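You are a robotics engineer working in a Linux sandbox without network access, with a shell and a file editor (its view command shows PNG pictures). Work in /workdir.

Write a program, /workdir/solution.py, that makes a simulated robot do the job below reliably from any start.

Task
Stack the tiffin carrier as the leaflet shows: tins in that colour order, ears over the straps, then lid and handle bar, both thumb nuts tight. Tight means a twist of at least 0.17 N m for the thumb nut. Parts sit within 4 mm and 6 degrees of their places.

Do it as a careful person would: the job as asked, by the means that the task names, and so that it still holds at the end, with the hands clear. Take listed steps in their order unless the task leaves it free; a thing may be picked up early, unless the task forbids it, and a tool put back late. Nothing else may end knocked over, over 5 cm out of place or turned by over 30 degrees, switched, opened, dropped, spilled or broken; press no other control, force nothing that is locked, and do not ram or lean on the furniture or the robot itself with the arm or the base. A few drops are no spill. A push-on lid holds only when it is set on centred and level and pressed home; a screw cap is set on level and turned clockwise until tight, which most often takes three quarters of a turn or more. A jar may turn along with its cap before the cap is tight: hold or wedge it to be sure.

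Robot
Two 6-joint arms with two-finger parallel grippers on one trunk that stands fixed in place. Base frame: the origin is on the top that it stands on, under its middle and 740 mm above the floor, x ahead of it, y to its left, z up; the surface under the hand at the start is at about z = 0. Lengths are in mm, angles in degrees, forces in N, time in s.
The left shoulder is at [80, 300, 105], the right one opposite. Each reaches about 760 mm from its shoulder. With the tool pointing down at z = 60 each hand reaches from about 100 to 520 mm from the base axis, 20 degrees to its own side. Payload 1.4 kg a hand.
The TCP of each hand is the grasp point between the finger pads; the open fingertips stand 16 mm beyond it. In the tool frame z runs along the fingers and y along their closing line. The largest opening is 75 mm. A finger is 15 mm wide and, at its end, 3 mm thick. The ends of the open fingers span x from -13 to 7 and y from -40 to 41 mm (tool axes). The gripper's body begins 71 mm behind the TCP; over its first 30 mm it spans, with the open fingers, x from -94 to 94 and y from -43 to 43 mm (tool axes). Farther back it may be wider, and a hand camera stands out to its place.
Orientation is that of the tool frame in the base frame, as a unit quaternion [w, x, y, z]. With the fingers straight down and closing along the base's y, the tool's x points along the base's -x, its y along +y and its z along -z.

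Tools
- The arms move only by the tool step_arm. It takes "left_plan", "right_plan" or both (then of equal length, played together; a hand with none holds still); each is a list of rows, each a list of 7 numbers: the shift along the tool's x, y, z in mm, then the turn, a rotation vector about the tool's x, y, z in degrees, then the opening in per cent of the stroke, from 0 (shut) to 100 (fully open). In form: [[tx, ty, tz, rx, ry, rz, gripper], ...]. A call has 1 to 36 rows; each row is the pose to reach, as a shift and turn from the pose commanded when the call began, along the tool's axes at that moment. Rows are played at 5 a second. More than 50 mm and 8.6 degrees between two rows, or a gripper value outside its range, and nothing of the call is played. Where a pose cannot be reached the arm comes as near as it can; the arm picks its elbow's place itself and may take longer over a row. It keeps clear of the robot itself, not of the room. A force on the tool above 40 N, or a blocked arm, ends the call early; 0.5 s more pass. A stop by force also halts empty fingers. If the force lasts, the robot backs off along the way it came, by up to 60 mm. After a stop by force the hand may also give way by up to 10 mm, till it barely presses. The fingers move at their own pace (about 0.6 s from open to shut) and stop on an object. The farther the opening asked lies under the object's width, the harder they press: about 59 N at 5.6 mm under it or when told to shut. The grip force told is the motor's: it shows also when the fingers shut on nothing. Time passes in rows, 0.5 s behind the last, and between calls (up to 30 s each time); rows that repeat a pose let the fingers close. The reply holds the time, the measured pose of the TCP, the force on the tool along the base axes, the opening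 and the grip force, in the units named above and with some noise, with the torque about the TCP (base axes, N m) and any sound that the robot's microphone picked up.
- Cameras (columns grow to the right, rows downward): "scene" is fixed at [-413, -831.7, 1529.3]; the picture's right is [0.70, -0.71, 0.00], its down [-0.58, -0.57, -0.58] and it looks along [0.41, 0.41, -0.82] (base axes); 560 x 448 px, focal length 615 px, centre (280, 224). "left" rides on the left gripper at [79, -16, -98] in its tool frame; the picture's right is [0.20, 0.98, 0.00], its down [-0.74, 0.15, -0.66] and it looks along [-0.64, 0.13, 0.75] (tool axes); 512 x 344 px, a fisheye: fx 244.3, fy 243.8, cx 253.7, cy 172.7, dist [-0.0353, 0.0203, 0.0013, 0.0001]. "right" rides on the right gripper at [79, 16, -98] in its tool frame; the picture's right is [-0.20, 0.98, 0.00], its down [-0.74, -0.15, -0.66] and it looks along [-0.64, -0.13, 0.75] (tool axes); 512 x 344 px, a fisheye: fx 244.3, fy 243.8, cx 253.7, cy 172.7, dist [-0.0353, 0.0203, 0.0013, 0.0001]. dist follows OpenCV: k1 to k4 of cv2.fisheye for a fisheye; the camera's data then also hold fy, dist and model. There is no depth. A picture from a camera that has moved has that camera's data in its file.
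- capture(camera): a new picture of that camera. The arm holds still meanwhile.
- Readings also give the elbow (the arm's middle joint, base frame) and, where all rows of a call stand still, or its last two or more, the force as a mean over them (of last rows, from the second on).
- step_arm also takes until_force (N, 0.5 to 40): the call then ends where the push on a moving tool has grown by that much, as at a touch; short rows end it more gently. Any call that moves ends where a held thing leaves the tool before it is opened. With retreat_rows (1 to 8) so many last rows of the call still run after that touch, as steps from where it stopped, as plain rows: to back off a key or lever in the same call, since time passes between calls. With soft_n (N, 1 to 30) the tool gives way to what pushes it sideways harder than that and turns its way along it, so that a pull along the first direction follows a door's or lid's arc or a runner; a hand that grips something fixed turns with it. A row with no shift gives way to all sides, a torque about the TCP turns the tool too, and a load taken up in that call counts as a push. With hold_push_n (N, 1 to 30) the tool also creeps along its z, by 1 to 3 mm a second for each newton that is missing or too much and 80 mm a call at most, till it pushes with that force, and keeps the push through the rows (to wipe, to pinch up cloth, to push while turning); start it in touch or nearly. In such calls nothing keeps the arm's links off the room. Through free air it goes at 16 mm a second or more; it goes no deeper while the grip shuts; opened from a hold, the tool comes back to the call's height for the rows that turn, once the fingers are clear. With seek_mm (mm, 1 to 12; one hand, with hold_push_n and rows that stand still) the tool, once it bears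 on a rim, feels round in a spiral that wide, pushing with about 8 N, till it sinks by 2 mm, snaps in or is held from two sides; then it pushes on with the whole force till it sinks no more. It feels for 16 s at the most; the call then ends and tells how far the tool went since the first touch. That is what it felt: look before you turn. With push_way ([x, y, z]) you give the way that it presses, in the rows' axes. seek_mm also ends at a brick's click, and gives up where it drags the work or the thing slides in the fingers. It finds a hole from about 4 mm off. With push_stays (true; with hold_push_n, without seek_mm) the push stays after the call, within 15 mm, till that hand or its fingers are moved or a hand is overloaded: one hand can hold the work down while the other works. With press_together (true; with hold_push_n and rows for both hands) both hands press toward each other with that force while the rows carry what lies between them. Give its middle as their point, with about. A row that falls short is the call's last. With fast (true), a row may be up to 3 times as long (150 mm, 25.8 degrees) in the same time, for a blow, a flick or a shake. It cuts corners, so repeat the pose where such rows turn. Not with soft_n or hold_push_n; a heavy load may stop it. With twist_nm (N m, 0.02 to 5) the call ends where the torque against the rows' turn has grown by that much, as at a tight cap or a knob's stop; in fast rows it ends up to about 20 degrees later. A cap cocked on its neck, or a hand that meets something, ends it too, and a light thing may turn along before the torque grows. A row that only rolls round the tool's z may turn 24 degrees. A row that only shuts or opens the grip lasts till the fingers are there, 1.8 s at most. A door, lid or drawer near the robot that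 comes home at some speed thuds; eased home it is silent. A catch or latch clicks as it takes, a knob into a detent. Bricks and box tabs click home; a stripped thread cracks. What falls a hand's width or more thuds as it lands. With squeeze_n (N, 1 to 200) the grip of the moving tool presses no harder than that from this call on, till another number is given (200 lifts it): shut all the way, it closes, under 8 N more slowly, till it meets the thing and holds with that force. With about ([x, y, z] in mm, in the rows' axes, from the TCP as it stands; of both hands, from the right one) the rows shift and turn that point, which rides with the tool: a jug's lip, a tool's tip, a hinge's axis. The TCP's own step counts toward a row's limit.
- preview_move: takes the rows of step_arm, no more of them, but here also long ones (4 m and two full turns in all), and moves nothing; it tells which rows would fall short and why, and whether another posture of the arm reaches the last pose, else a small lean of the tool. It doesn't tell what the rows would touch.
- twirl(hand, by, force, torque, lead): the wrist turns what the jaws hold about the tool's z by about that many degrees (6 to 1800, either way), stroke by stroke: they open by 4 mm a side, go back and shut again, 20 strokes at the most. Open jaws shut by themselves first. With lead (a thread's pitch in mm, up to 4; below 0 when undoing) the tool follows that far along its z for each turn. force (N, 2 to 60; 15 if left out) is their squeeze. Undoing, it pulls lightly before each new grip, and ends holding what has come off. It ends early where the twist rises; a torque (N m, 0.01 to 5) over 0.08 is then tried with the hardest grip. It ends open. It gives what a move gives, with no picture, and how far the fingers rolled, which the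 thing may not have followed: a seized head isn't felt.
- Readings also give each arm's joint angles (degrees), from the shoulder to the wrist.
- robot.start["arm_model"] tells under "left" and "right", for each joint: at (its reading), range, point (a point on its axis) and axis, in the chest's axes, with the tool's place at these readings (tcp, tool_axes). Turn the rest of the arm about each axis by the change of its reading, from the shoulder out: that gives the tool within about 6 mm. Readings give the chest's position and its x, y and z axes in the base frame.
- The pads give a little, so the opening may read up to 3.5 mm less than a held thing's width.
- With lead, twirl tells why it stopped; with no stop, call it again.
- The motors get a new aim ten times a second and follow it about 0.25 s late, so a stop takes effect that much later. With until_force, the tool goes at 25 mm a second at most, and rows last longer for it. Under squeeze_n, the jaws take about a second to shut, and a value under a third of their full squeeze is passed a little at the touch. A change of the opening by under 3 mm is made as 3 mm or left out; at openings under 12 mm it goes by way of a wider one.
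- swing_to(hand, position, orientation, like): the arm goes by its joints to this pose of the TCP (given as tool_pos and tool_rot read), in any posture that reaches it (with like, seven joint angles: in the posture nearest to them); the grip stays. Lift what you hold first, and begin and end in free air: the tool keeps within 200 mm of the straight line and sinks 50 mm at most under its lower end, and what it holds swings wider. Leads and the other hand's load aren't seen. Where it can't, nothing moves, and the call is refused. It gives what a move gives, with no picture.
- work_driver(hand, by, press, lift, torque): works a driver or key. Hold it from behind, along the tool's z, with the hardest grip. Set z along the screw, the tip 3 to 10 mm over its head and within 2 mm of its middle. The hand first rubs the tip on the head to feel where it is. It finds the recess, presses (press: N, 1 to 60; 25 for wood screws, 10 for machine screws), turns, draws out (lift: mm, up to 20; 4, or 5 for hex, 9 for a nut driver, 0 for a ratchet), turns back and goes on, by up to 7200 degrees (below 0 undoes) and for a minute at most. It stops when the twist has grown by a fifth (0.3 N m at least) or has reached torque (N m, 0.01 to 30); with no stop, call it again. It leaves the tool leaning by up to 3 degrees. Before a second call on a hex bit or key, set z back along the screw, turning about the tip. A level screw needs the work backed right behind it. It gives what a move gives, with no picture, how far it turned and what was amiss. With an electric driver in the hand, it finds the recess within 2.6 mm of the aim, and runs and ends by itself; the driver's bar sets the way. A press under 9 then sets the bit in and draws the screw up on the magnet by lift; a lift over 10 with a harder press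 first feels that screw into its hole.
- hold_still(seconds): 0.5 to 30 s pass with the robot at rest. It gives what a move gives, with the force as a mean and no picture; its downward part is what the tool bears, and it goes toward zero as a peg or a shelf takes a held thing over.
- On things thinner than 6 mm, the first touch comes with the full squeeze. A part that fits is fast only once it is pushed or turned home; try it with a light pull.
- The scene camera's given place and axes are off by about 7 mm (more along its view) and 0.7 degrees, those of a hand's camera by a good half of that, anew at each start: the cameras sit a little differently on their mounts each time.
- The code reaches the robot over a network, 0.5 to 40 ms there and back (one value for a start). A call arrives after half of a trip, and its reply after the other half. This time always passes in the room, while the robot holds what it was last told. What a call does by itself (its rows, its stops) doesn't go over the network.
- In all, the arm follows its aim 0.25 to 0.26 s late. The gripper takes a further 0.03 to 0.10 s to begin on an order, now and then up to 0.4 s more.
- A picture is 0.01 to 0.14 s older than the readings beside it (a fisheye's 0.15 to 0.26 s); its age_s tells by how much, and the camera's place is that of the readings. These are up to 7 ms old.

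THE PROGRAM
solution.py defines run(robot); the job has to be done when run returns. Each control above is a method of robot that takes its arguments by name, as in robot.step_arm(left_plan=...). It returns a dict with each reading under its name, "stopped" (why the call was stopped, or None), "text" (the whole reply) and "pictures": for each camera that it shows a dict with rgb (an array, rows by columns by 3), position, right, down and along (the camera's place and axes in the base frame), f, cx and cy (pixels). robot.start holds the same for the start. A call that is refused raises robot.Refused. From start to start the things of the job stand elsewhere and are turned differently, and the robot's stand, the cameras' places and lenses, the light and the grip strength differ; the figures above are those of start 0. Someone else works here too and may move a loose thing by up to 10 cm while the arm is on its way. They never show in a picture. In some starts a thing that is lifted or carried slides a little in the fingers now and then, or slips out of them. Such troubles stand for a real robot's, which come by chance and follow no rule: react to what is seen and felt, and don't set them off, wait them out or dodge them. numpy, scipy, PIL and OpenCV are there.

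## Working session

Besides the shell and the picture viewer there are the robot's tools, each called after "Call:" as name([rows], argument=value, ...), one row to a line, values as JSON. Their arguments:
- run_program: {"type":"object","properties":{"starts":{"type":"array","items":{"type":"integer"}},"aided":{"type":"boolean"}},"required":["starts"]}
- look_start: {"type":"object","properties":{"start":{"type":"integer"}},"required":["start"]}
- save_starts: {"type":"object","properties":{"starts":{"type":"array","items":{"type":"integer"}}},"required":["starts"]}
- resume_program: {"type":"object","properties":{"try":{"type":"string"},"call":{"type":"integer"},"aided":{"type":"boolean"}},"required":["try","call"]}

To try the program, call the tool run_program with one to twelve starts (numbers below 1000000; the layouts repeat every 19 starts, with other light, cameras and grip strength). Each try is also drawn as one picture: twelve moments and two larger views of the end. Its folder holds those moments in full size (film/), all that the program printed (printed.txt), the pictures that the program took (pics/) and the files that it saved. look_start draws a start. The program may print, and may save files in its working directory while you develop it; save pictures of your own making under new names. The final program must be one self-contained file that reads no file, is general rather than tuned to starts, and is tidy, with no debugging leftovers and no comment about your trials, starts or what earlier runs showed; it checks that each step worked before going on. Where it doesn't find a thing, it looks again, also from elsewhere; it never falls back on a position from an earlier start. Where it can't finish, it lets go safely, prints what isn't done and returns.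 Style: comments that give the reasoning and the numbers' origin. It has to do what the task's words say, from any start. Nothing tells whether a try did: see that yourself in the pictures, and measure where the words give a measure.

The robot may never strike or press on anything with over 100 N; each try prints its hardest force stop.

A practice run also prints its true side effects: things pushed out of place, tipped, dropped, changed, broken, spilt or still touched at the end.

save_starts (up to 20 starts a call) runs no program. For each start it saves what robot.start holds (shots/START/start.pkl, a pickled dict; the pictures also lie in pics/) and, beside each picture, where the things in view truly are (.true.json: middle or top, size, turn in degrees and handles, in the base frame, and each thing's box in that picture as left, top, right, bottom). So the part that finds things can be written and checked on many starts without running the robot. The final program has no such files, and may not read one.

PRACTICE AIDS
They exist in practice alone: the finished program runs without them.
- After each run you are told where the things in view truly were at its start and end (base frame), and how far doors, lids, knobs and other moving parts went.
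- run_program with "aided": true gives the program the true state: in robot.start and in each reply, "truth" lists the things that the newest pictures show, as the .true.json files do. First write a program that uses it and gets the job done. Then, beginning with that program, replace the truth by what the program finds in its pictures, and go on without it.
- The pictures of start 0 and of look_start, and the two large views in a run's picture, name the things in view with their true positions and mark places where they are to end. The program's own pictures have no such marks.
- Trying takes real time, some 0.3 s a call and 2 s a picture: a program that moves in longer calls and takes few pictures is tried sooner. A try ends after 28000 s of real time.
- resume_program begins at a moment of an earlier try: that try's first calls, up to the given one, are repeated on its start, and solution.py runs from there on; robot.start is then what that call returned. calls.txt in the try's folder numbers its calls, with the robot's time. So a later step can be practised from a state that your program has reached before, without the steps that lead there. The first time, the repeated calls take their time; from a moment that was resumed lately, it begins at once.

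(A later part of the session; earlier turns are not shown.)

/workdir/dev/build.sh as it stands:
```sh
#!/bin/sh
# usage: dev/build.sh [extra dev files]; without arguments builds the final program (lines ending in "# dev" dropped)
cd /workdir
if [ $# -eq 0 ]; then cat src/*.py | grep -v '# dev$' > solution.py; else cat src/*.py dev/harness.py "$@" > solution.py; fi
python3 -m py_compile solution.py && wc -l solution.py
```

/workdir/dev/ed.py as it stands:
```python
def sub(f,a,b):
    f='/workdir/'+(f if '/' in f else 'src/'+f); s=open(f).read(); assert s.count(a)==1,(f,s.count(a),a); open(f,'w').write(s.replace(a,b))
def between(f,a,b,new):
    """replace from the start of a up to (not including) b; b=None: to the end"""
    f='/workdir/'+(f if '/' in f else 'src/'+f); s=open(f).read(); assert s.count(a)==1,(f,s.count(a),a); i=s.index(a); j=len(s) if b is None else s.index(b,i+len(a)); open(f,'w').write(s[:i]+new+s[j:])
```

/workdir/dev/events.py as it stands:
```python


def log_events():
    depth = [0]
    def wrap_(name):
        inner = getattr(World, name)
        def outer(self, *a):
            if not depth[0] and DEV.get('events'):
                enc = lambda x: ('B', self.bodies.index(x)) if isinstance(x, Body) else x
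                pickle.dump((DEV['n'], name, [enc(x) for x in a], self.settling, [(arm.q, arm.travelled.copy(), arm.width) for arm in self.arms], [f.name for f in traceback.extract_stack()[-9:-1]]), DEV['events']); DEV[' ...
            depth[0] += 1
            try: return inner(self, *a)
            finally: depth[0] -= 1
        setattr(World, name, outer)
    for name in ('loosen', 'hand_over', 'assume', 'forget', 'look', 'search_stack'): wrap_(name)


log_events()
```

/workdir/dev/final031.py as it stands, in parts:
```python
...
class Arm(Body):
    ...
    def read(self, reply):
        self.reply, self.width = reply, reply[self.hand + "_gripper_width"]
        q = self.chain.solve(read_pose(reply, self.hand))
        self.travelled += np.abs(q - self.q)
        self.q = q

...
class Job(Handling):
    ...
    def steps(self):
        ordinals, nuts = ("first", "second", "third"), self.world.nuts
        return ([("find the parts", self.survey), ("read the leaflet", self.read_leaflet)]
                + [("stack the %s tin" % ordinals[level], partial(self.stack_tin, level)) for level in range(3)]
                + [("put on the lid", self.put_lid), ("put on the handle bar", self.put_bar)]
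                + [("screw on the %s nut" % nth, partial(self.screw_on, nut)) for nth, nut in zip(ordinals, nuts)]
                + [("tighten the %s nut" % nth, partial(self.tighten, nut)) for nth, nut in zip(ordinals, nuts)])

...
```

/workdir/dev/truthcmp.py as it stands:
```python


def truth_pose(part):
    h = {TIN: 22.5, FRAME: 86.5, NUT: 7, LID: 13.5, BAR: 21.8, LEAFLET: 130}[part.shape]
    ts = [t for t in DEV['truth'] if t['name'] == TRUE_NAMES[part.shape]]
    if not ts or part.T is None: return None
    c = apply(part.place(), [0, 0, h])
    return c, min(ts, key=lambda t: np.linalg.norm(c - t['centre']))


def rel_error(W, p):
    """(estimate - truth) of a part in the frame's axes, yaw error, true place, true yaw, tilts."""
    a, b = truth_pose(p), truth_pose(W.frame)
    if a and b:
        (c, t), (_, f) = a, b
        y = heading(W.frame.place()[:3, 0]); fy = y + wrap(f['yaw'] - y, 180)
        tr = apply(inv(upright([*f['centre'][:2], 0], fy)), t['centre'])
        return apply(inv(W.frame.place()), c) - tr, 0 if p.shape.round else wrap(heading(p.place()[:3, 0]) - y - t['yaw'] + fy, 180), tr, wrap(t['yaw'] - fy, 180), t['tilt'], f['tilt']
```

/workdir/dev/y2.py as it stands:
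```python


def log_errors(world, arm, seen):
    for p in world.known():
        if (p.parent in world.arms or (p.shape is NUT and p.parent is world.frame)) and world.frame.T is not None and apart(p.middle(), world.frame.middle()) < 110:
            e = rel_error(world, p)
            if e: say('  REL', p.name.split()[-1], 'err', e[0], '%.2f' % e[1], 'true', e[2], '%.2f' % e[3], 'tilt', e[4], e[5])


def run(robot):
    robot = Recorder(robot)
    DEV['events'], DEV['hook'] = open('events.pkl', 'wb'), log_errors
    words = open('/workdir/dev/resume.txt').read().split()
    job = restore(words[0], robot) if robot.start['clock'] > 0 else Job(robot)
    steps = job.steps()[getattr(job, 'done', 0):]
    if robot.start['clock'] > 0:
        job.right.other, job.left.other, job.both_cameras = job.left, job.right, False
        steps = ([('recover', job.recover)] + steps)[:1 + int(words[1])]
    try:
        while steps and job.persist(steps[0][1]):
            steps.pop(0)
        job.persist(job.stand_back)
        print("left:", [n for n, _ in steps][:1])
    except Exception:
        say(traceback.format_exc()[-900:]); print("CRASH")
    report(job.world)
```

View /workdir/runs/031_start111/film.png

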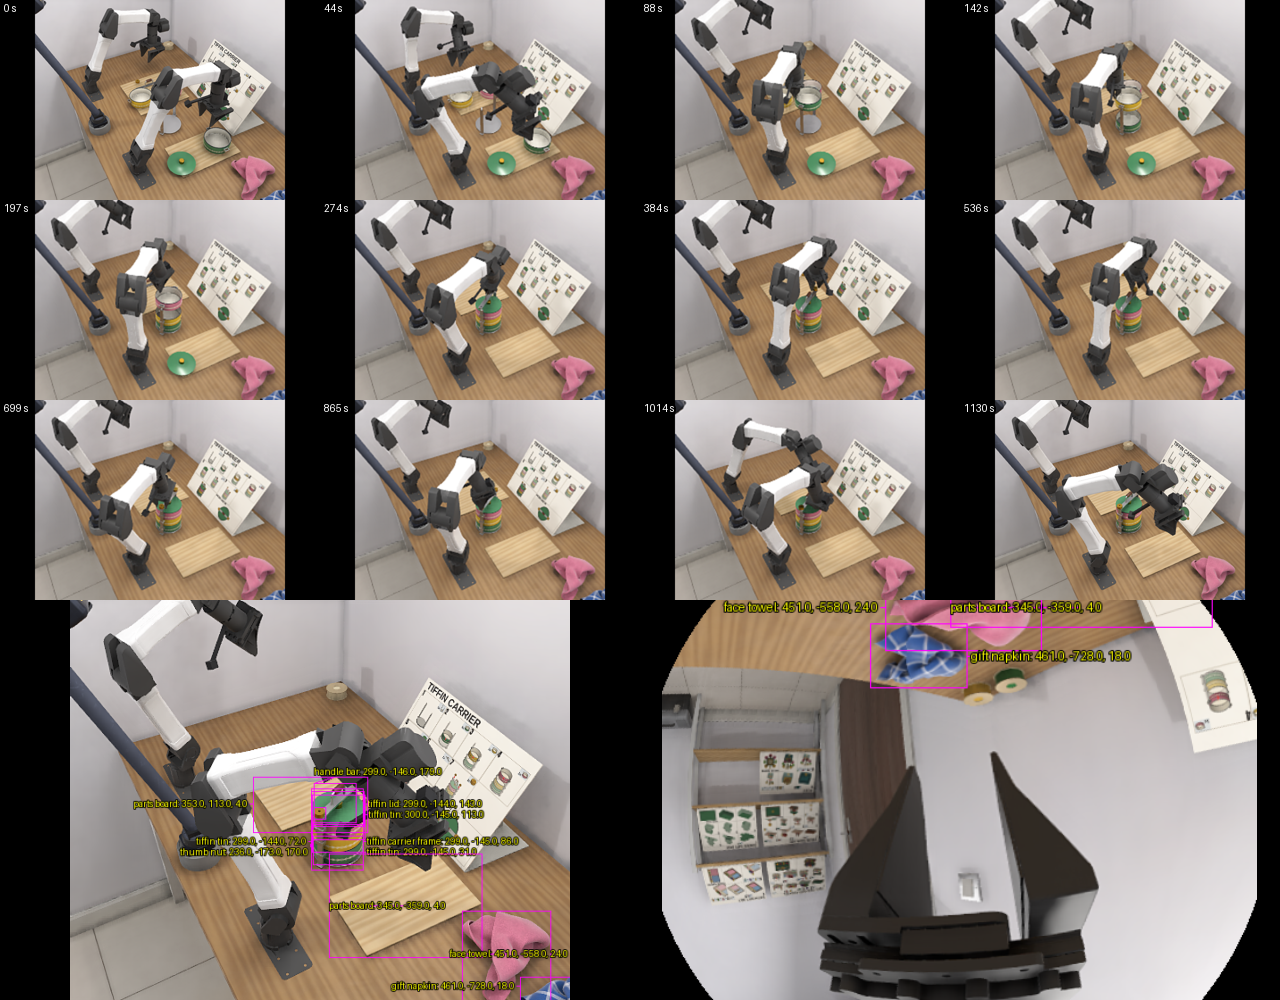

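```bash
cd /workdir && cat src/e_arm.py
```

```text
# ---------------------------------------------------------------- arms

OPEN = 75.0


class Setback(Exception):
    """A step did not work out; the message says how."""


class Halted(Setback):
    """A move ended early."""


class Body:
    """Something whose pose T, in the frame of its parent (None: the table's), is being estimated."""

    def __init__(self, parent, T):
        self.parent, self.T, self.at = parent, T, None

    def place(self):
        return self.T if self.parent is None else self.parent.place() @ self.T

    def middle(self):
        return self.place()[:3, 3]

    def twists(self):
        """How each of its unknowns moves it: shifts of the table's origin over turns, one column each."""
        return carry(self.place())

    def correct(self, step):
        self.T = self.T @ nudge(step)


def carry(T):
    """The matrix that restates a small nudge of T as a shift and turn in the frame that T is given in."""
    R = T[:3, :3]
    return np.block([[R, np.radians(np.cross(T[:3, 3], R.T).T)], [np.zeros((3, 3)), R]])


@lru_cache(maxsize=None)
def hand_balls(opening, camera_side):
    """The fingers, the gripper's body, the wrist and the camera on its stalk, in the tool frame."""
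    z, back, thick = np.array(FINGER[::-1], float).T
    balls = []
    for at in (14.8, 10, 4, -4, -14, -26, -38, -52):
        radius, rear = np.interp(at, z, thick) / 2, np.interp(at, z, back)
        across = np.linspace(rear + radius, FINGER_FRONT - radius, 4 if at > 0 else 5)
        balls.append(beads([[x, s * (opening / 2 + radius), at] for x in across for s in BOTH], radius))
    return np.vstack(balls + [beads([[x, y, -82] for x in (-76, -44, -11) for y in (-28, 0, 28)], 22),
                              beads([[-44, 0, -120], [-44, 0, -155]], 31),
                              beads([[x, camera_side * 16, -108] for x in range(15, 75, 12)], 7),
                              beads([[88, camera_side * 16, -108]], 19)])


class Arm(Body):
    """One arm: its motors, and what is known of how its true pose differs from the readings.

    Its unknowns are each joint's offset, its bend under weight, and its play at present. Its parent is its
    stand, and its camera a body on it. All three are worked out from what the camera sees.
    """
    # Standard deviations: the offsets (degrees) follow from the 2 to 6 degrees that the tool may be off, the
    # bend (degrees per N m) and the play (degrees) are those of light geared joints.
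    OFFSET = np.array([0.6, 0.6, 0.6, 3.0, 2.0, 4.0])
    BEND = np.array([0.0, 0.04, 0.07, 0.3, 0.5, 0.5])
    PLAY = np.array([0.11, 0.04, 0.05, 0.07, 0.09, 0.07])
    STIFFNESS = np.array([1.4, 1.4, 1.4, 0.17, 0.17, 0.17])  # N m for each degree that a joint is behind its aim
    LINK_BALLS = 14

    def __init__(self, robot, hand):
        self.robot, self.hand, self.chain = robot, hand, Chain(robot.start, hand)
        super().__init__(Body(None, pose(None, self.chain.base)), None)
        self.offset, self.bend, self.play = np.zeros(6), self.BEND.copy(), np.zeros(6)
        self.sent, self.in_step = read_pose(robot.start, hand), False
        self.q = self.chain.solve(self.sent)
        self.travelled, self.opening, self.width = np.zeros(6), OPEN, OPEN
        self.friction, self.sag = np.zeros(6), np.zeros(6)
        self.held, self.other, self.reply = None, None, robot.start
        self.reserved = []  # if any, the postures that the other arm has to leave free instead of the present one
        self.lens = View(robot.start["pictures"][hand])
        self.camera = Body(self, inv(self.sent) @ self.lens.T)
        # The gripper is a neutral dark grey, so its colour in the picture is the camera's cast.
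        whole = self.lens.free.copy()
        self.lens.mask_gripper(self.camera.T, OPEN)
        greys = self.lens.rgb[cv2.erode(whole - self.lens.free, np.ones((31, 31), np.uint8)) > 0] + 1
        self.gain = 1 / np.median(greys / greys.mean(1, keepdims=True), axis=0)

    # ---- where it truly is

    def bent(self, q):
        return q + self.offset + self.play + self.bend * self.chain.burden(q)

    def stand(self):
        return self.parent.T @ pose(None, -self.chain.base)

    def place(self, q=None):
        return self.stand() @ self.chain.forward(self.bent(self.q if q is None else q))

    def posture(self, T):
        """The motors' angles at which the tool truly is at T (one pose or many)."""
        q = self.chain.solve(inv(self.stand()) @ T)
        return 2 * q - self.bent(q - self.offset) - self.offset

    def twists(self):
        _, points, axes = self.chain.frames(self.bent(self.q))
        turns = carry(self.stand()) @ np.c_[np.radians(np.cross(points, axes)), axes].T
        return np.hstack([turns, turns * self.chain.burden(self.q), turns])

    def correct(self, step):
        self.offset, self.bend, self.play = np.array([self.offset, self.bend, self.play]) + step.reshape(3, 6)

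    def balls(self, q, opening):
        """Centres and radii of balls that fill the hand and, in the last LINK_BALLS, the links."""
        T, points, axes = self.chain.frames(self.bent(q))
        foot, shoulder, elbow, pitch, wrist, _ = np.moveaxis(points, -2, 0)
        links = [wrist + 55 * axes[..., 4, :], wrist, *np.linspace(pitch, elbow, 6),
                 *np.linspace(elbow, shoulder, 6)[1:], foot + 30 * UP]
        hand = hand_balls(round(opening), int(np.sign(self.camera.T[1, 3])))
        centres = np.concatenate([apply(T, hand[:, :3]), np.stack(links, -2)], -2)
        return apply(self.stand(), centres), np.r_[hand[:, 3], 36, 40, [45] * 11, 65]

    def hulls(self):
        """What of this arm may stand in the other camera's way."""
        return ([Hull(apply(self.place(), corners)) for corners in finger_hulls(self.width)]
                + [Solid(centre, [radius] * 3, True) for centre, radius in zip(*self.balls(self.q, self.width)) if radius > 15])

    # ---- talking to the robot

    def read(self, reply):
        self.reply, self.width = reply, reply[self.hand + "_gripper_width"]
        q = self.chain.solve(read_pose(reply, self.hand))
        self.travelled += np.abs(q - self.q)
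        self.q = q

    def note(self, reply):
        """Take in a reply. False if the call fell short: then either arm may have dropped the pose last commanded."""
        short = reply.get("stopped") or any("out of reach" in key for key in reply)
        for arm in (self, self.other) if short else ():
            arm.read(reply)
            arm.in_step = False
        self.read(reply)
        return not short

    def picture(self):
        # A fisheye's picture is up to 0.26 s old, and the arm is 0.26 s late.
        self.note(self.robot.hold_still(seconds=0.5))
        view = View(self.robot.capture(camera=self.hand)["pictures"][self.hand], self.gain)
        view.mask_gripper(self.camera.T, self.width)
        return view

    def regain_step(self):
        """Rows count from the pose last commanded, which isn't told after a stop: command one anew."""
        self.sent = self.chain.forward(self.q + self.sag)
        x, y, z, w = Rotation.from_matrix(self.sent[:3, :3]).as_quat()
        try:
            self.in_step = self.note(self.robot.swing_to(hand=self.hand, position=self.sent[:3, 3].tolist(),
                                                         orientation=[w, x, y, z], like=self.feels("joint angles").tolist()))
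        except self.robot.Refused:
            self.sent = self.chain.forward(self.q)

    def send(self, aims, opening=None, **options):
        """Play motor angles as rows, splitting any step that is too long for one."""
        if not self.in_step:
            self.regain_step()
        self.opening = self.opening if opening is None else opening
        last, rows = self.chain.solve(self.sent), []
        for aim in aims:
            step = gap(*self.chain.forward(np.array([last, aim])))
            pieces = 1 + int(max(np.linalg.norm(step[:3]) / 47, np.linalg.norm(step[3:]) / 8.2))
            rows += list(np.linspace(last, aim, pieces + 1)[1:])
            last = aim
        for poses in np.array_split(self.chain.forward(np.array(rows)), 1 + (len(rows) - 1) // 36):
            plan = np.c_[gap(self.sent, poses), np.full(len(poses), 100 * self.opening / OPEN)].round(5)
            self.sent = poses[-1]
            if not self.note(self.robot.step_arm(**{self.hand + "_plan": plan.tolist()}, **options)):
                raise Halted("a move of the %s arm fell short (%s)" % (self.hand, self.reply["stopped"] or "out of reach"))

    def grip(self, opening, **options):
        self.opening = opening
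        self.note(self.robot.step_arm(**{self.hand + "_plan": [[0] * 6 + [100 * opening / OPEN]] * 2}, **options))

    def grips(self, shape):
        """Whether the fingers stand as far apart as on such a part. The pads give by up to 3.5 mm."""
        return max(shape.width - 4.5, 1) < self.width < shape.width + 6

    # ---- moving against friction

    def band(self, q):
        """How far (degrees) each joint stays behind its aim: friction, which grows with the load on it."""
        usual = np.array([0.3, 0.28, 0.58, 0.58, 0.5, 0.45]) + [0, 0.065, 0, 0, 0, 0] * np.abs(self.chain.burden(q))
        return usual + self.friction

    def lead(self, postures, ways, rate, **options):
        """Aim each joint ahead by its friction, and by its sag under the load; learn both from the miss, at this rate."""
        self.send(postures + self.sag + self.band(postures) * ways, **options)
        # Friction and load keep a joint up to 3 degrees from its aim.
        if rate and np.abs(postures[-1] - self.q).max() > 6:
            self.in_step = False
            raise Halted("the %s arm didn't get where it was sent" % self.hand)
        short = rate * np.clip(postures[-1] - self.q, -0.8, 0.8)
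        self.friction = np.clip(self.friction + short * ways[-1], -0.2, 0.5)
        self.sag = np.clip(self.sag + short * bool(self.held), -1.2, 1.2)

    def follow(self, postures, free=True, **options):
        """Go through these postures. Unless it is in free air, a miss says nothing of the arm."""
        way, ways = np.zeros(6), []
        for step in np.diff(postures, axis=0, prepend=[self.q]):
            way = np.clip(way + step / 0.15, -1, 1)
            ways.append(way)
        self.lead(postures, np.array(ways), 0.1 * free, **options)

    def line(self, goal, stride=8.0, start=None):
        """Postures that take the tool straight to a pose, so many mm a row."""
        start = self.place() if start is None else start
        step = gap(start, goal)
        count = 1 + int(max(np.linalg.norm(step[:3]) / stride, np.linalg.norm(step[3:]) / 4))
        postures = self.posture(start @ nudge(np.linspace(0, step, count + 1)[1:]))
        if self.chain.margin(postures).min() < 1:
            raise Setback("a straight move lies beyond the arm's reach")
        return postures

    def glide(self, goal, stride=8.0, **options):
        self.follow(self.line(goal, stride), **options)

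    def settle(self, goal, tolerance):
        """Every call lands about 1 mm off, anew each time: call again until the readings say it is there."""
        urge = np.zeros(6)
        for _ in range(12):
            miss = gap(self.place(), goal)
            if np.linalg.norm(miss[:3]) < tolerance and np.linalg.norm(miss[3:]) < 1.0:
                break
            self.follow(self.line(goal) + urge, free=False)
            # A joint that stays short is aimed farther each time, until it has passed its goal.
            short = self.posture(goal) - self.q
            urge = np.clip(urge * (urge * short > 0) + 0.3 * short, -1, 1)
        say("settle", _, miss)  # dev
        if np.linalg.norm(miss[:3]) > 12:
            raise Setback("the %s hand is held up by something" % self.hand)

    # ---- finer than a call lands
    #
    # A joint that is aimed at where it stands stays there, as friction swallows the scatter of the call. So a held
    # part is first edged into place above its goal, and then lowered by the shoulder alone.

    def landing(self, goal, points):
        """Where the shoulder alone would bring these points of the held part, against the part being at goal.

        Returns the shoulder's angle to go; the misses that would be left, in goal's axes: of the points (mm), then of
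        the part's tilt (degrees); and how each joint's degree changes them.
        """
        parts = inv(goal) @ self.place(self.q + 0.1 * np.vstack([np.zeros(6), np.eye(6)])) @ self.held.T
        off = np.concatenate([apply(parts, points) - points, np.degrees(parts[:, None, :3, 2] - UP)], axis=1)
        off[1:] = (off[1:] - off[0]) / 0.1
        shoulder = -off[:, :-1, 2].mean(1) / off[2, :-1, 2].mean()
        off = off + shoulder[:, None, None] * off[2]
        return shoulder[0], off[0], off[1:]

    def per_degree(self):
        """How far (mm) a degree of the shoulder lowers the hand."""
        return -self.chain.jacobian(self.q)[2, 1]

    def above(self, T, height):
        """The pose from which the shoulder alone lowers the tool to T."""
        return self.place(self.posture(T) - np.eye(6)[1] * height / self.per_degree())

    def aim(self, goal, points, slack, hover):
        """Edge the held part, hovering so high, to where it would land within slack. Returns how far off it began."""
        scale = np.vstack([np.tile([*slack, 1.5], (len(points), 1)), [2.5] * 3])
        errors = []
        for _ in range(25):
            shoulder, miss, slopes = self.landing(goal, points)
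            height = shoulder * self.per_degree()
            errors.append(np.linalg.norm(miss / scale, axis=1).max())
            if errors[-1] < 1 and abs(height - hover) < 3:
                break
            if len(errors) >= 8 and min(errors[-8:]) > 3:
                say("aim", np.round(errors, 1).tolist(), "h %.1f" % height)  # dev
                raise Setback("the %s is caught on something" % self.held.name)
            # The wrist's joints are the ones to use: their steps are the finest at the tool.
            A = (slopes / scale).reshape(6, -1)
            step = -np.linalg.solve(A @ A.T + 0.8 * np.diag([30, 1e3, 10, 1, 1, 1]), A @ (miss / scale).ravel())
            step[1] = (height - hover) / self.per_degree() * (abs(height - hover) > 2)
            self.lead((self.q + step)[None], np.clip(step / 0.1, -1, 1)[None], 0.25)
        say("aim", np.round(errors, 1).tolist(), "h %.1f" % height)  # dev
        return errors[0] if len(errors) > 1 else 0.0

    def dip(self, depth):
        """Lower the hand by the shoulder alone, or raise it."""
        shoulder = np.eye(6)[1:2]
        self.lead(self.q + depth / self.per_degree() * shoulder * [[0.4], [0.75], [1]], np.sign(depth) * shoulder, 0)

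    def can_glide(self, goal):
        return min(self.chain.margin(self.q), self.chain.margin(self.posture(goal))) > 2

    def rise(self, height, free=False):
        """Straight up; but by the shoulder alone where the tool can't keep its turn up there."""
        goal = raised(self.place(), height)
        if self.can_glide(goal):
            self.glide(goal, free=free)
        else:
            self.dip(-height)

    def press(self, force):
        """Push on what the fingertips touch with this force (N), by aiming each soft joint beyond where it stands."""
        step = np.degrees(self.chain.jacobian(self.q)[:3]).T @ force / 1000 / self.STIFFNESS
        # Across the fingers the wrist gives 11 mm for each newton, and the hand would go that far if it slid off.
        step *= min(1, 65 / np.linalg.norm(self.chain.jacobian(self.q)[:3] @ step))
        self.follow(self.q + np.linspace(0, step, 7)[1:], free=False)

    def feels(self, reading):
        return np.array(self.reply[self.hand + "_" + reading])
```

```bash
cd /workdir && cat src/g_plan.py; ls runs/031_start109/pics | grep left | grep png | tr '\n' ' '
```

```text
# ---------------------------------------------------------------- planning

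# The camera mast between the arms, which leans back, and the wall right behind the leaflet's stand.
FIXTURES = [drum(55, 0, 200), drum(70, 200, 600, -70), Solid([1670, 0, 0], [1000] * 3)]
# All that the two tall things may take up, as long as they haven't been seen.
UNSEEN = {"frame": block(130, 900, 900, 0, 180),
          "leaflet": block(0, LEAFLET.HIGH, 900, -100, 0).moved(upright([465, 0, 0]) @ LEAFLET.SHEET)}


class Planner:
    """Finds postures and ways for the arms that keep clear of everything known."""

    def __init__(self, world):
        self.world, self.free_left = world, 490.0

    def side_wall(self):
        """The table stands in a corner. Its left wall is half a metre off at least, and a hand's length past any part."""
        lying = [part.middle()[1] + 170 for part in self.world.known() if part.parent is None]
        self.free_left = max([self.free_left, *lying])
        return Solid([0, self.free_left + 1000, 0], [1000] * 3)

    def room(self, arm, q, opening=None, without=(), floor=BOARD):
        """The least distance (mm) from the arm and what it holds to anything else, for each of the postures q."""
        centres, radii = arm.balls(q, arm.width if opening is None else opening)
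        hand, links = slice(None, -Arm.LINK_BALLS), slice(-6, None)
        own = np.linalg.norm(centres[:, hand, None] - centres[:, None, links], axis=-1)
        least = (own - radii[hand, None] - radii[links]).min((1, 2)) + 10
        centres, radii = centres[:, :-3], radii[:-3]
        if arm.held and arm.held not in without:
            load = arm.held.shape.balls
            centres = np.concatenate([centres, apply(arm.place(q) @ arm.held.T, load[:, :3])], 1)
            radii = np.r_[radii, load[:, 3]]
        # The fingertips have to come nearer to the table than anything else.
        free = centres[..., 2] - floor + 12 * (radii < 3)
        unseen = [UNSEEN[part.name] for part in self.world.parts if part.T is None and part.name in UNSEEN]
        for solid in self.world.solids([arm.held, *without]) + FIXTURES + unseen + [self.side_wall()]:
            free = np.minimum(free, solid.distance(centres))
        middles, sizes = arm.other.balls(np.array(arm.other.reserved or [arm.other.q]), arm.other.width)
        for size in set(np.ceil(sizes / 6) * 6):
            balls = KDTree(middles[:, np.ceil(sizes / 6) * 6 == size].reshape(-1, 3))
            free = np.minimum(free, balls.query(centres, distance_upper_bound=size + 100)[0] - size - 12)
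        return np.minimum(least, (free - radii).min(1))

    def route(self, arm, goal, opening):
        """Postures, one a row, of a curve to the goal that rises as far as it has to."""
        def room(q):
            # The fingers open or close on the way. Cloth and other things that aren't part of the job are up to 60 mm high.
            return np.min([self.room(arm, q, width, floor=55) for width in {None, opening}], axis=0)

        ends = np.array([arm.q, goal])
        rises = [np.linalg.pinv(arm.chain.jacobian(q)[:3]) @ UP for q in ends]
        s, at_ends = np.linspace(0, 1, 41)[:, None], room(ends)
        for attempt, height in enumerate([0, 40, 90, 160, 250, 350] + list(CHANCE.uniform(30, 400, 60))):
            pulls = ends + height * np.array(rises) * (CHANCE.uniform(0.2, 1.2, (2, 1)) if attempt > 5 else 1)
            via = pulls.mean(0) + (CHANCE.normal(0, 30, 6) if attempt > 5 else 0)
            corners = (ends[0], pulls[0], via, pulls[1], ends[1])
            path = sum(k * s ** i * (1 - s) ** (4 - i) * q for i, (k, q) in enumerate(zip((1, 4, 6, 4, 1), corners)))
            if arm.chain.margin(path).min() < min(2, arm.chain.margin(ends).min() - 0.01):
                continue
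            poses = arm.chain.forward(path)
            steps = gap(poses[:-1], poses[1:])
            shift, turn = np.linalg.norm(steps[:, :3], axis=1), np.linalg.norm(steps[:, 3:], axis=1)
            gone = np.r_[0, np.cumsum(shift)]
            needed = np.minimum(np.minimum(at_ends[0] + 0.15 * gone, at_ends[1] + 0.15 * (gone[-1] - gone)), 22) - 2
            if (room(path) >= needed).all():
                # Rows of 40 mm or 7.5 degrees, shorter at both ends so that nothing is jerked.
                effort = np.r_[0, np.cumsum(np.maximum(shift / 40, turn / 7.5))]
                rows = np.arange(int(effort[-1]) + 3)
                pace = np.cumsum(np.minimum(0.35 + 0.4 * np.minimum(rows, rows[::-1]), 1))
                return np.array([np.interp(pace / pace[-1] * effort[-1], effort, joint) for joint in path.T]).T
        return None

    def travel(self, arm, goal, opening=None, detour=True):
        """Move through free air to a posture; if there is no direct way, by way of the arm's parking place."""
        path = self.route(arm, goal, opening)
        if path is None and detour:
            self.park(arm)
            path = self.route(arm, goal, opening)
        if path is None:
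            raise Setback("there is no clear way for the %s arm" % arm.hand)
        arm.follow(path, opening=opening)

    def park(self, arm):
        """High up and turned outward, where the other arm has the table to itself."""
        outward = 15 if arm.hand == "left" else -40
        goal = arm.posture(pose(tool_axes(outward, 45), arm.chain.base + 270 * flat(outward) + 300 * UP))
        if np.abs(goal - arm.q).max() > 10:
            self.travel(arm, goal, detour=False)

    def vantages(self, arm, points, near, far, steepness=35.0, without=()):
        """Postures, with open fingers, from which the camera sees all these points; and the camera's places."""
        count, points = 12000, np.atleast_2d(points)
        axes = tool_axes(*CHANCE.uniform([-180, -35, -35], [180, 60, 35], (count, 3)).T)
        # The line of sight in the camera's frame: within 25 degrees of the middle, on the side away from the hand.
        rays = unit(np.c_[CHANCE.uniform([-0.45, -0.45], [0.45, 0.1], (count, 2)), np.ones(count)])
        ahead = apply(arm.camera.T, rays * CHANCE.uniform(near, far, (count, 1)))
        tools = pose(axes, points.mean(0) - (axes @ ahead[..., None])[..., 0])
        q, cameras = arm.posture(tools), tools @ arm.camera.T
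        eyes = cameras[:, :3, 3]
        good = (arm.chain.margin(q) > 4) & (np.abs(q[:, 4]) < 60) & (np.abs(q[:, 0]) < 100)
        good &= unit(eyes - points.mean(0))[:, 2] > np.sin(np.radians(steepness))
        good &= arm.lens.shows(arm.lens.pixels(apply(inv(cameras), points))).all(1)
        good[np.flatnonzero(good)[1500:]] = False
        for solid in self.world.solids(without) + arm.other.hulls():
            for point in points[::1 + len(points) // 12]:
                # What encloses a point, such as a tin that it lies in, speaks against no place in particular.
                good[good] = ~solid.hides(point, eyes[good], 0) | solid.hides(point, point, 0)
        good[np.flatnonzero(good)[500:]] = False
        if good.any():
            good[good] = self.room(arm, q[good], OPEN, floor=40) > 22
        return q[good], eyes[good]

    def view(self, arm, points, near, far, earlier=(), across=40, **options):
        """Go to where the camera sees these points, if it can be so many degrees across the earlier views, and look."""
        middle = np.atleast_2d(points).mean(0)
        for widened in (1, 1.35, 1.8):
            q, eyes = self.vantages(arm, points, near, widened * far, **options)
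            alike = np.abs(unit(eyes - middle) @ unit(np.reshape(earlier, (-1, 3)) - middle).T).max(1, initial=0)
            novelty = np.minimum(np.degrees(np.arccos(np.minimum(alike, 1))), across)
            for goal in q[np.argsort(np.abs(q - arm.q).max(1) - 8 * novelty)[:6]]:
                path = self.route(arm, goal, OPEN)
                if path is not None:
                    arm.follow(path, opening=OPEN)
                    return self.world.look(arm)
        say("NO VANTAGE", arm.hand, middle, len(q))  # dev
        return {}

    def hidden(self, arm, point, tools, solids):
        """For each of the tool's poses, whether this point is behind these solids or outside the hand's picture."""
        cameras = tools @ arm.camera.T
        outside = ~arm.lens.shows(arm.lens.pixels(apply(inv(cameras), [point])))[:, 0]
        return np.any([outside] + [solid.hides(point, cameras[:, :3, 3], 0) for solid in solids], axis=0)

    def behind_handle(self, arm, point, tools):
        """For each of the tool's poses, whether the handle would hide a nut at this point from the hand's camera."""
        eyes, bar = (tools @ arm.camera.T)[:, :3, 3], self.world.bar.place()
        return np.any([solid.moved(bar).hides(point, eyes, NUT.RIM + 2) for solid in BAR.solids[1:]], axis=0)

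    def best(self, arm, stations, cost, opening, without):
        """The index of the best of many plans, or None. Each station holds one tool pose for each plan."""
        q = arm.posture(np.array(stations))
        margin = arm.chain.margin(q).min(0)
        # Near a joint's limit nothing is left to correct with, and with the wrist far over the joints line up.
        merit = np.minimum(margin, 12) - cost - np.nan_to_num(np.abs(q[..., 4]).max(0) / 25) ** 2
        able = np.flatnonzero((margin > 4) & np.isfinite(cost))
        able = able[np.argsort(-merit[able])]
        for batch in np.array_split(able, 1 + len(able) // 250) if len(able) else ():
            room = np.min([self.room(arm, station[batch], opening, without) for station in q], axis=0)
            if room.max() > 3:
                chosen = np.argmax(np.where(room > 3, merit[batch] + 1.5 * np.minimum(room, 12), -np.inf))
                say("best", arm.hand[0], len(able), "room %.1f margin %.1f cost %.1f" % (room[chosen], margin[batch[chosen]], cost[batch[chosen]]), q[-1, batch[chosen]].round())  # dev
                return batch[chosen]
        return None
000_left.png 030_left.png 034_left.png 038_left.png 048_left.png 052_left.png 065_left.png 075_left.png 096_left.png 1010_left.png 1024_left.png 1031_left.png 105_left.png 115_left.png 352_left.png 358_left.png 361_left.png 368_left.png 423_left.png 427_left.png 431_left.png 437_left.png 440_left.png 446_left.png 712_left.png 715_left.png 718_left.png 721_left.png 724_left.png 734_left.png 738_left.png 745_left.png 748_left.png 755_left.png 764_left.png 770_left.png 773_left.png 777_left.png 780_left.png 783_left.png 964_left.png 984_left.png 
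```

View /workdir/runs/031_start109/film.png

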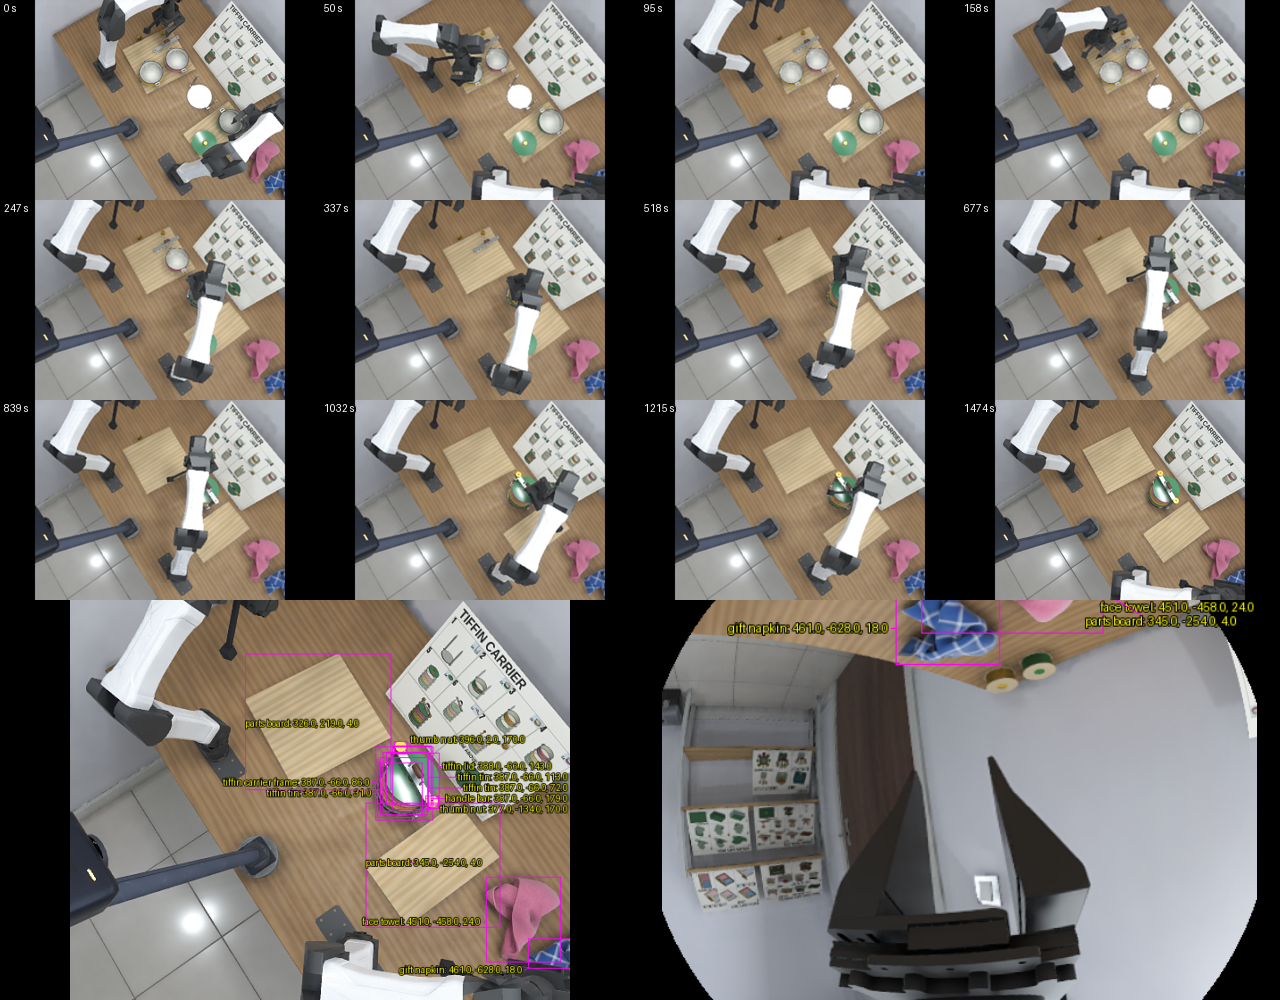

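```bash
cd /workdir && sed -n 28,120p runs/031_start109/calls.txt | awk '{printf "%s:%s:%s ", $1,$2,substr($4,1,4)}'; echo; cat dev/resume.txt; python3 - <<'E'
exec(open('dev/ed.py').read())
sub('/workdir/dev/y2.py',"    try:\n        while steps","    elif len(words) > 2: steps = steps[:int(words[2])]\n    try:\n        while steps")
E
echo "x 0 2" > dev/resume.txt; dev/build.sh dev/events.py dev/truthcmp.py dev/y2.py
```

```text
28:49.4:step 29:50.4:hold 30:50.5:capt 31:54.0:step 32:57.9:step 33:58.9:hold 34:58.9:capt 35:63.3:step 36:66.6:step 37:67.6:hold 38:67.6:capt 39:72.2:step 40:73.3:hold 41:73.3:capt 42:77.0:step 43:80.3:step 44:81.3:hold 45:81.3:capt 46:84.2:step 47:85.2:hold 48:85.2:capt 49:89.0:step 50:91.4:step 51:92.4:hold 52:92.4:capt 53:94.7:step 54:97.7:step 55:98.7:hold 56:98.7:capt 57:101.6:step 58:104.2:step 59:105.2:hold 60:105.2:capt 61:107.8:step 62:111.0:step 63:112.0:hold 64:112.0:capt 65:114.5:step 66:115.5:hold 67:115.5:capt 68:118.3:step 69:119.3:hold 70:119.3:capt 71:124.1:step 72:125.1:hold 73:125.1:capt 74:128.3:step 75:131.1:step 76:132.1:hold 77:132.1:capt 78:134.9:step 79:137.9:step 80:138.9:hold 81:138.9:capt 82:141.9:step 83:144.4:step 84:145.4:hold 85:145.4:capt 86:147.7:step 87:150.9:step 88:151.9:hold 89:152.0:capt 90:155.1:step 91:157.9:step 92:158.9:hold 93:159.0:capt 94:162.0:step 95:166.6:step 96:167.6:hold 97:167.6:capt 98:172.3:step 99:173.3:hold 100:173.3:capt 101:175.3:step 102:176.1:step 103:177.2:step 104:178.9:step 105:179.9:hold 106:179.9:capt 107:183.2:step 108:184.2:hold 109:184.2:capt 110:185.2:step 111:185.9:step 112:186.6:step 113:187.6:hold 114:187.6:capt 115:190.2:step 116:191.2:hold 117:191.2:capt 118:192.5:step 119:193.2:step 120:193.9:step 
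/workdir/runs/028_start56/ck/60.pkl 1
2569 solution.pyTraceback (most recent call last):
  File "<stdin>", line 2, in <module>
  File "<string>", line 2, in sub
FileNotFoundError: [Errno 2] No such file or directory: '/workdir//workdir/dev/y2.py'
```

Call:
run_program(starts=[109], aided=true)

```text
start 109: the program ran to its end; ended at 1346 s after 974 calls; force stops 0; side effects: none; picture: runs/032_start109/film.png
truly, at the start (base frame, mm): tiffin carrier frame middle [382.0, -67.0, 86.0], turned -91.0 degrees; tiffin tin middle [420.0, -255.0, 31.0], turned -90.0 degrees; tiffin tin middle [245.0, 167.0, 31.0], turned -96.0 degrees; tiffin tin middle [394.0, 151.0, 31.0], turned -96.0 degrees; tiffin lid middle [259.0, -265.0, 22.0], turned 18.0 degrees; handle bar middle [407.0, 265.0, 30.0], turned 177.0 degrees; thumb nut middle [309.0, 376.0, 12.0], turned -2.0 degrees; thumb nut middle [430.0, 328.0, 15.0], turned 78.0 degrees; parts board middle [345.0, -254.0, 4.0], turned -90.0 degrees; parts board middle [326.0, 219.0, 4.0], turned -96.0 degrees; face towel middle [451.0, -458.0, 24.0], its own corners [[440.0, -392.0, 18.0], [481.0, -469.0, 3.0], [481.0, -397.0, 22.0], [351.0, -553.0, 4.0]], 24% lying open; tiffin carrier leaflet middle [611.0, -38.0, 133.0], turned -91.0 degrees; gift napkin middle [461.0, -628.0, 18.0], its own corners [[406.0, -704.0, 25.0], [506.0, -669.0, 2.0], [506.0, -670.0, 20.0], [362.0, -624.0, 5.0]], 22% lying open; ribbon spool middle [677.0, -595.0, 15.0], turned 90.0 degrees
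truly, at the end (base frame, mm): tiffin carrier frame middle [385.0, -65.0, 86.0], turned -102.0 degrees; tiffin tin middle [385.0, -65.0, 31.0], turned -102.0 degrees; tiffin tin middle [386.0, -65.0, 72.0], turned -102.0 degrees; tiffin tin middle [386.0, -66.0, 113.0], turned -102.0 degrees; tiffin lid middle [385.0, -65.0, 143.0], turned 42.0 degrees; handle bar middle [385.0, -66.0, 179.0], turned 78.0 degrees; thumb nut middle [370.0, -132.0, 170.0], turned 83.0 degrees; thumb nut middle [399.0, 2.0, 170.0], turned -26.0 degrees; face towel middle [451.0, -458.0, 24.0], its own corners [[440.0, -392.0, 18.0], [481.0, -469.0, 3.0], [481.0, -397.0, 22.0], [351.0, -553.0, 4.0]], 24% lying open; parts board middle [326.0, 219.0, 4.0], turned -96.0 degrees; gift napkin middle [461.0, -628.0, 18.0], its own corners [[406.0, -704.0, 25.0], [506.0, -669.0, 2.0], [506.0, -670.0, 20.0], [362.0, -624.0, 5.0]], 22% lying open; parts board middle [345.0, -254.0, 4.0], turned -90.0 degrees
left: []
```

```bash
cd /workdir && cat dev/ed.py; python3 - <<'E'
exec(open('dev/ed.py').read())
sub('dev/y2.py',"    try:\n        while steps","    elif len(words) > 2: steps = steps[:int(words[2])]\n    try:\n        while steps")
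E
for s in 109 105 108 102; do echo == $s; grep -n swing runs/031_start$s/calls.txt | awk '{printf "%s ", $1}'; echo; done; sed -n '955,1041p' runs/031_start109/calls.txt | awk '{printf "%s:%s:%s ", $1,$2,substr($4,1,4)}'; cat src/i_nut.py
```

```text
def sub(f,a,b):
    f='/workdir/'+(f if '/' in f else 'src/'+f); s=open(f).read(); assert s.count(a)==1,(f,s.count(a),a); open(f,'w').write(s.replace(a,b))
def between(f,a,b,new):
    """replace from the start of a up to (not including) b; b=None: to the end"""
    f='/workdir/'+(f if '/' in f else 'src/'+f); s=open(f).read(); assert s.count(a)==1,(f,s.count(a),a); i=s.index(a); j=len(s) if b is None else s.index(b,i+len(a)); open(f,'w').write(s[:i]+new+s[j:])
== 109
1:1 3:3 649:649 655:655 687:687 697:697 702:702 888:888 900:900 
== 105
1:1 3:3 491:491 504:504 511:511 521:521 556:556 734:734 740:740 907:907 918:918 
== 108
1:1 3:3 509:509 515:515 537:537 557:557 693:693 718:718 729:729 
== 102
1:1 3:3 497:497 503:503 680:680 688:688 
955:1380.7:step 956:1381.4:step 957:1382.2:step 958:1382.9:step 959:1384.0:step 960:1385.1:step 961:1386.2:hold 962:1386.2:capt 963:1388.7:step 964:1390.2:step 965:1393.5:step 966:1397.5:step 967:1400.9:step 968:1401.9:hold 969:1402.0:capt 970:1403.9:step 971:1405.6:step 972:1410.4:step 973:1411.4:hold 974:1411.4:capt 975:1413.4:step 976:1414.1:step 977:1414.9:step 978:1415.6:step 979:1416.3:step 980:1417.0:step 981:1417.8:step 982:1418.5:step 983:1419.2:step 984:1419.9:step 985:1420.7:step 986:1421.4:step 987:1422.1:step 988:1422.8:step 989:1423.5:step 990:1424.3:step 991:1425.8:step 992:1426.8:hold 993:1426.8:capt 994:1427.8:step 995:1428.6:step 996:1429.7:step 997:1430.4:step 998:1431.1:step 999:1431.9:step 1000:1432.6:step 1001:1433.3:step 1002:1434.0:step 1003:1434.8:step 1004:1435.5:step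 1005:1436.2:step 1006:1436.9:step 1007:1437.6:step 1008:1438.4:step 1009:1439.1:step 1010:1439.9:step 1011:1440.6:step 1012:1441.8:step 1013:1443.5:step 1014:1444.5:hold 1015:1444.5:capt 1016:1445.6:step 1017:1446.3:step 1018:1447.1:step 1019:1447.8:step 1020:1448.5:step 1021:1449.3:step 1022:1450.0:step 1023:1451.1:step 1024:1451.8:step 1025:1452.6:step 1026:1453.3:step 1027:1454.0:step 1028:1454.8:step 1029:1455.5:step 1030:1456.2:step 1031:1456.9:step 1032:1458.0:step 1033:1459.2:step 1034:1460.2:hold 1035:1460.2:capt 1036:1462.0:step 1037:1463.1:step 1038:1467.6:step 1039:1469.2:hold 1040:1470.7:hold 1041:1474.2:step 

# ---------------------------------------------------------------- turning a thumb nut

TIGHT = 0.17   # N m, as the task asks
NARROW = 14.0  # the least opening that the fingers go to directly


class Turner:
    """One hand at work on a nut that is on its stud.

    At this height the wrist can't point the fingers straight down, so rolling them would wrench the nut. Instead
    the leaning hand swings round the stud's axis, as a spanner would.
    """
    CLEAR = NUT.width + 12  # the opening between strokes
    LAST_STROKE = 30.0

    def __init__(self, hands, arm, nut):
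        self.hands, self.world, self.arm, self.nut = hands, hands.world, hands.alone(arm), nut
        self.lean = None

    def grip_at(self, yaw):
        """Tool poses that hold the nut, a little above its middle so that the fingertips clear the bar."""
        axes = tool_axes(yaw, self.lean)
        return pose(axes, self.nut.middle() + NUT.MIDDLE + UP - axes @ FINGERTIP)

    def in_sight(self, yaws):
        return ~self.hands.behind_handle(self.arm, self.nut.middle(), self.grip_at(yaws))

    def strokes(self):
        """The leans and headings of the clockwise strokes that the hand has room for, the longest first."""
        arm, plans = self.arm, []
        yaws = heading(self.nut.middle() - arm.chain.base) + np.arange(67.5, -68, -7.5)
        for self.lean in range(16, 58, 3):
            q = arm.posture(raised(self.grip_at(yaws), 4))
            able = arm.chain.margin(q) > 4
            if able.any():
                able[able] = self.hands.room(arm, q[able], self.CLEAR, [self.nut]) > 4
            for stretch in np.split(np.arange(len(yaws)), np.flatnonzero(np.diff(able)) + 1):
                # The nut is looked at before each stroke.
                stretch = stretch[np.cumsum(able[stretch] & self.in_sight(yaws[stretch])) > 0]
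                if len(stretch) and np.ptp(yaws[stretch]) > self.LAST_STROKE:
                    plans.append((self.lean, yaws[stretch]))
        if not plans:
            raise Setback("the %s hand has no room to turn the thumb nut" % arm.hand)
        return sorted(plans, key=lambda plan: abs(plan[0] - 22) / 6 - len(plan[1]))

    def reach(self, yaw):
        """Bring the open fingers down round the nut."""
        self.hands.travel(self.arm, self.arm.posture(self.arm.above(self.grip_at(yaw), 35)), self.CLEAR)
        # From up here, the carrier may lie below the picture's edge.
        self.measure(nut_only=True)
        self.arm.glide(self.grip_at(yaw))

    def measure(self, nut_only=False):
        """Returns how high the nut stands above its seat, and the carrier's heading: a stroke may swing it."""
        world, swung = self.world, carry(upright(self.nut.T[:3, 3]))[:, 5]
        for shift, turn in ((1, 0.5), (4, 5), (10, 25)):
            world.loosen(world.frame, shift ** 2 * NUDGED + turn ** 2 * np.outer(swung, swung))
            world.loosen(self.nut, shift * spread_of(0.1, 0.5, 0.2, 0))
            if self.nut in world.look(self.arm) and (nut_only or world.shows_stack(world.seen)):
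                return self.nut.T[2, 3] - NUT_SEAT, heading(world.frame.T[:3, 0])
        world.forget(self.nut)
        raise Setback("the thumb nut isn't to be seen on its stud")

    def swing(self, end, sink=0.0, **options):
        ahead = wrap(heading(self.arm.place()[:3, 1]) - 90 - end)
        yaws = end + np.linspace(ahead, 0, 2 + int(abs(ahead) / 7.6))[1:]
        self.arm.follow(self.arm.posture(raised(self.grip_at(yaws), -sink)), free=False, **options)

    def run_down(self):
        """Turn the nut until it is home, with a grip so light that it slips rather than drag the carrier round."""
        arm, (self.lean, yaws) = self.arm, self.strokes()[0]
        say("stroke", self.lean, np.ptp(yaws))  # dev
        self.reach(yaws[0])
        # The height is seen to 0.1 mm, so it is compared over as many strokes as make a turn.
        states, span = [self.measure()], int(np.ceil(360 / np.ptp(yaws)))
        for _ in range(int(2 * span * THREAD / PITCH)):
            arm.grip(0, squeeze_n=8)
            try:
                # Aiming a little lower bears on the nut lightly, which starts and follows the thread.
                self.swing(yaws[-1], 1.0, twist_nm=TIGHT / 2)
                stiff = False
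            except Halted:
                stiff = True
            arm.grip(self.CLEAR)
            self.swing(yaws[0])
            states.append(self.measure())
            heights, headings = np.transpose(states)
            say("nut height %.2f%s" % (heights[-1], "S" * stiff), self.nut.T[:2, 3], gap(arm.place(), self.grip_at(yaws[0]))[:3]); nut_truth()  # dev
            dragged = abs(wrap(headings[-1] - headings[-2])) > 4
            level = len(heights) > span and heights[-1 - span] - heights[-1] < PITCH / 3
            if heights[-1] < 1.5 and (stiff or dragged or level):
                return arm.rise(35)
            if abs(wrap(headings[-1] - headings[0])) > 20:
                break
        raise Setback("the thumb nut doesn't run down its stud")

    def plan_steadying(self, helper):
        """Where to begin the last strokes, and a pose in which the helper's fingertips bear on the lid meanwhile."""
        arm, count = self.arm, 6000
        yaw, lean, roll, around = CHANCE.uniform([-180, 10, -90, 0], [180, 80, 90, 360], (count, 4)).T
        axes = tool_axes(yaw, lean) @ spin(2, roll)
        corners = apply(pose(axes), [corner for corner in np.vstack(finger_hulls(NARROW)) if corner[2] > 0])
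        lowest = corners[np.arange(count), np.argmin(corners[..., 2], axis=1)]
        tools = pose(axes, self.world.lid.middle() + spin(2, around) @ LID.SHOULDER - lowest)
        for self.lean, yaws in self.strokes()[::2]:
            starts = yaws[(yaws > yaws[-1] + self.LAST_STROKE - 1) & self.in_sight(yaws)]
            # The hand leans back from where it looks, so the more it faces the helper, the more room that has.
            for first in sorted(starts, key=lambda yaw: flat(yaw) @ (self.nut.middle() - helper.chain.base))[::3]:
                stroke = self.grip_at(first - np.linspace(0, self.LAST_STROKE, 3))
                arm.reserved = list(arm.posture(np.array([arm.above(stroke[0], 35), *stroke])))
                # Steep fingers can press harder.
                index = self.hands.best(helper, [raised(tools, 14), raised(tools, 40)], lean / 8 + (roll / 60) ** 2, NARROW, ())
                arm.reserved = []
                if index is not None:
                    return first, tools[index]
        raise Setback("the %s hand has no room to steady the carrier" % helper.hand)

    def steady(self, helper, tool):
        """Bear on the lid: under its own weight alone, the carrier turns along from about 0.2 N m."""
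        frame = self.world.frame
        on_frame = inv(frame.place()) @ tool
        self.hands.travel(self.hands.alone(helper), helper.posture(raised(tool, 40)), NARROW)
        self.world.loosen(frame, NUDGED)
        if not self.world.shows_stack(self.world.look(helper)):
            raise Setback("the carrier isn't where it was")
        tool = frame.place() @ on_frame
        helper.glide(raised(tool, 3))
        helper.settle(raised(tool, 1), 2)
        helper.press(-9 * UP)
        feel(helper, "press"); say(helper.middle() - tool[:3, 3], "lean", 180 - tilt(tool))  # dev
        if np.linalg.norm(helper.middle() - tool[:3, 3]) > 20:
            raise Setback("the %s hand doesn't bear on the lid" % helper.hand)

    def twists(self, first):
        """Make a last stroke in steps of 2 degrees, telling after each the twist (N m) about the nut's axis."""
        arm = self.arm
        for yaw in first - np.arange(2, self.LAST_STROKE + 1, 2):
            arm.follow(arm.posture(self.grip_at([yaw])), free=False)
            lever = (arm.middle() - self.nut.middle()) / 1000
            yield (arm.feels("torque") + np.cross(lever, arm.feels("contact_force")))[2]

    def wrench(self, first, friction, enough):
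        """One stroke with the hardest grip, which ends when the twist is enough. Returns the most that it came to."""
        felt, top = [0.0] * 4, 0.0
        self.arm.settle(self.grip_at(first), 1.2)
        self.arm.grip(0, squeeze_n=200)
        for twist in self.twists(first):
            # Under load, single readings stray by up to 0.2 N m.
            felt.append(twist - friction)
            top = max(top, np.median(felt[-5:]))
            if top > enough:
                break
        say("twist", np.array(felt[4:]), "friction %.2f" % friction)  # dev
        self.arm.grip(self.CLEAR)
        return top

    def tighten(self):
        arm, helper = self.arm, self.arm.other
        first, tool = self.plan_steadying(helper)
        self.steady(helper, tool)
        self.reach(first)
        # The motors tell their own friction as twist, too: a stroke with open fingers shows how much.
        friction, twist, stood = np.percentile(list(self.twists(first)), 75), 0.0, heading(self.world.frame.T[:3, 0])
        # That friction may differ by 0.07 N m under load; twice as much is aimed for, if the carrier stands for it.
        sure, ample = TIGHT + 0.07, TIGHT + 0.14
        for strokes in range(24):
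            self.swing(first)
            turned = abs(wrap(self.measure()[1] - stood))
            nut_truth(); say("turned %.1f" % turned)  # dev
            # One stroke's readings alone aren't trusted. A carrier that has turned along takes no more.
            if (strokes > 1 and twist > (sure if turned > 5 else ample)) or turned > 12:
                break
            twist = max(twist, self.wrench(first, friction, ample))
        helper.glide(raised(helper.place(), 30), free=False)
        arm.rise(35)
        self.hands.park(arm)
        if twist < sure:
            raise Setback("the thumb nut doesn't get tight")
```

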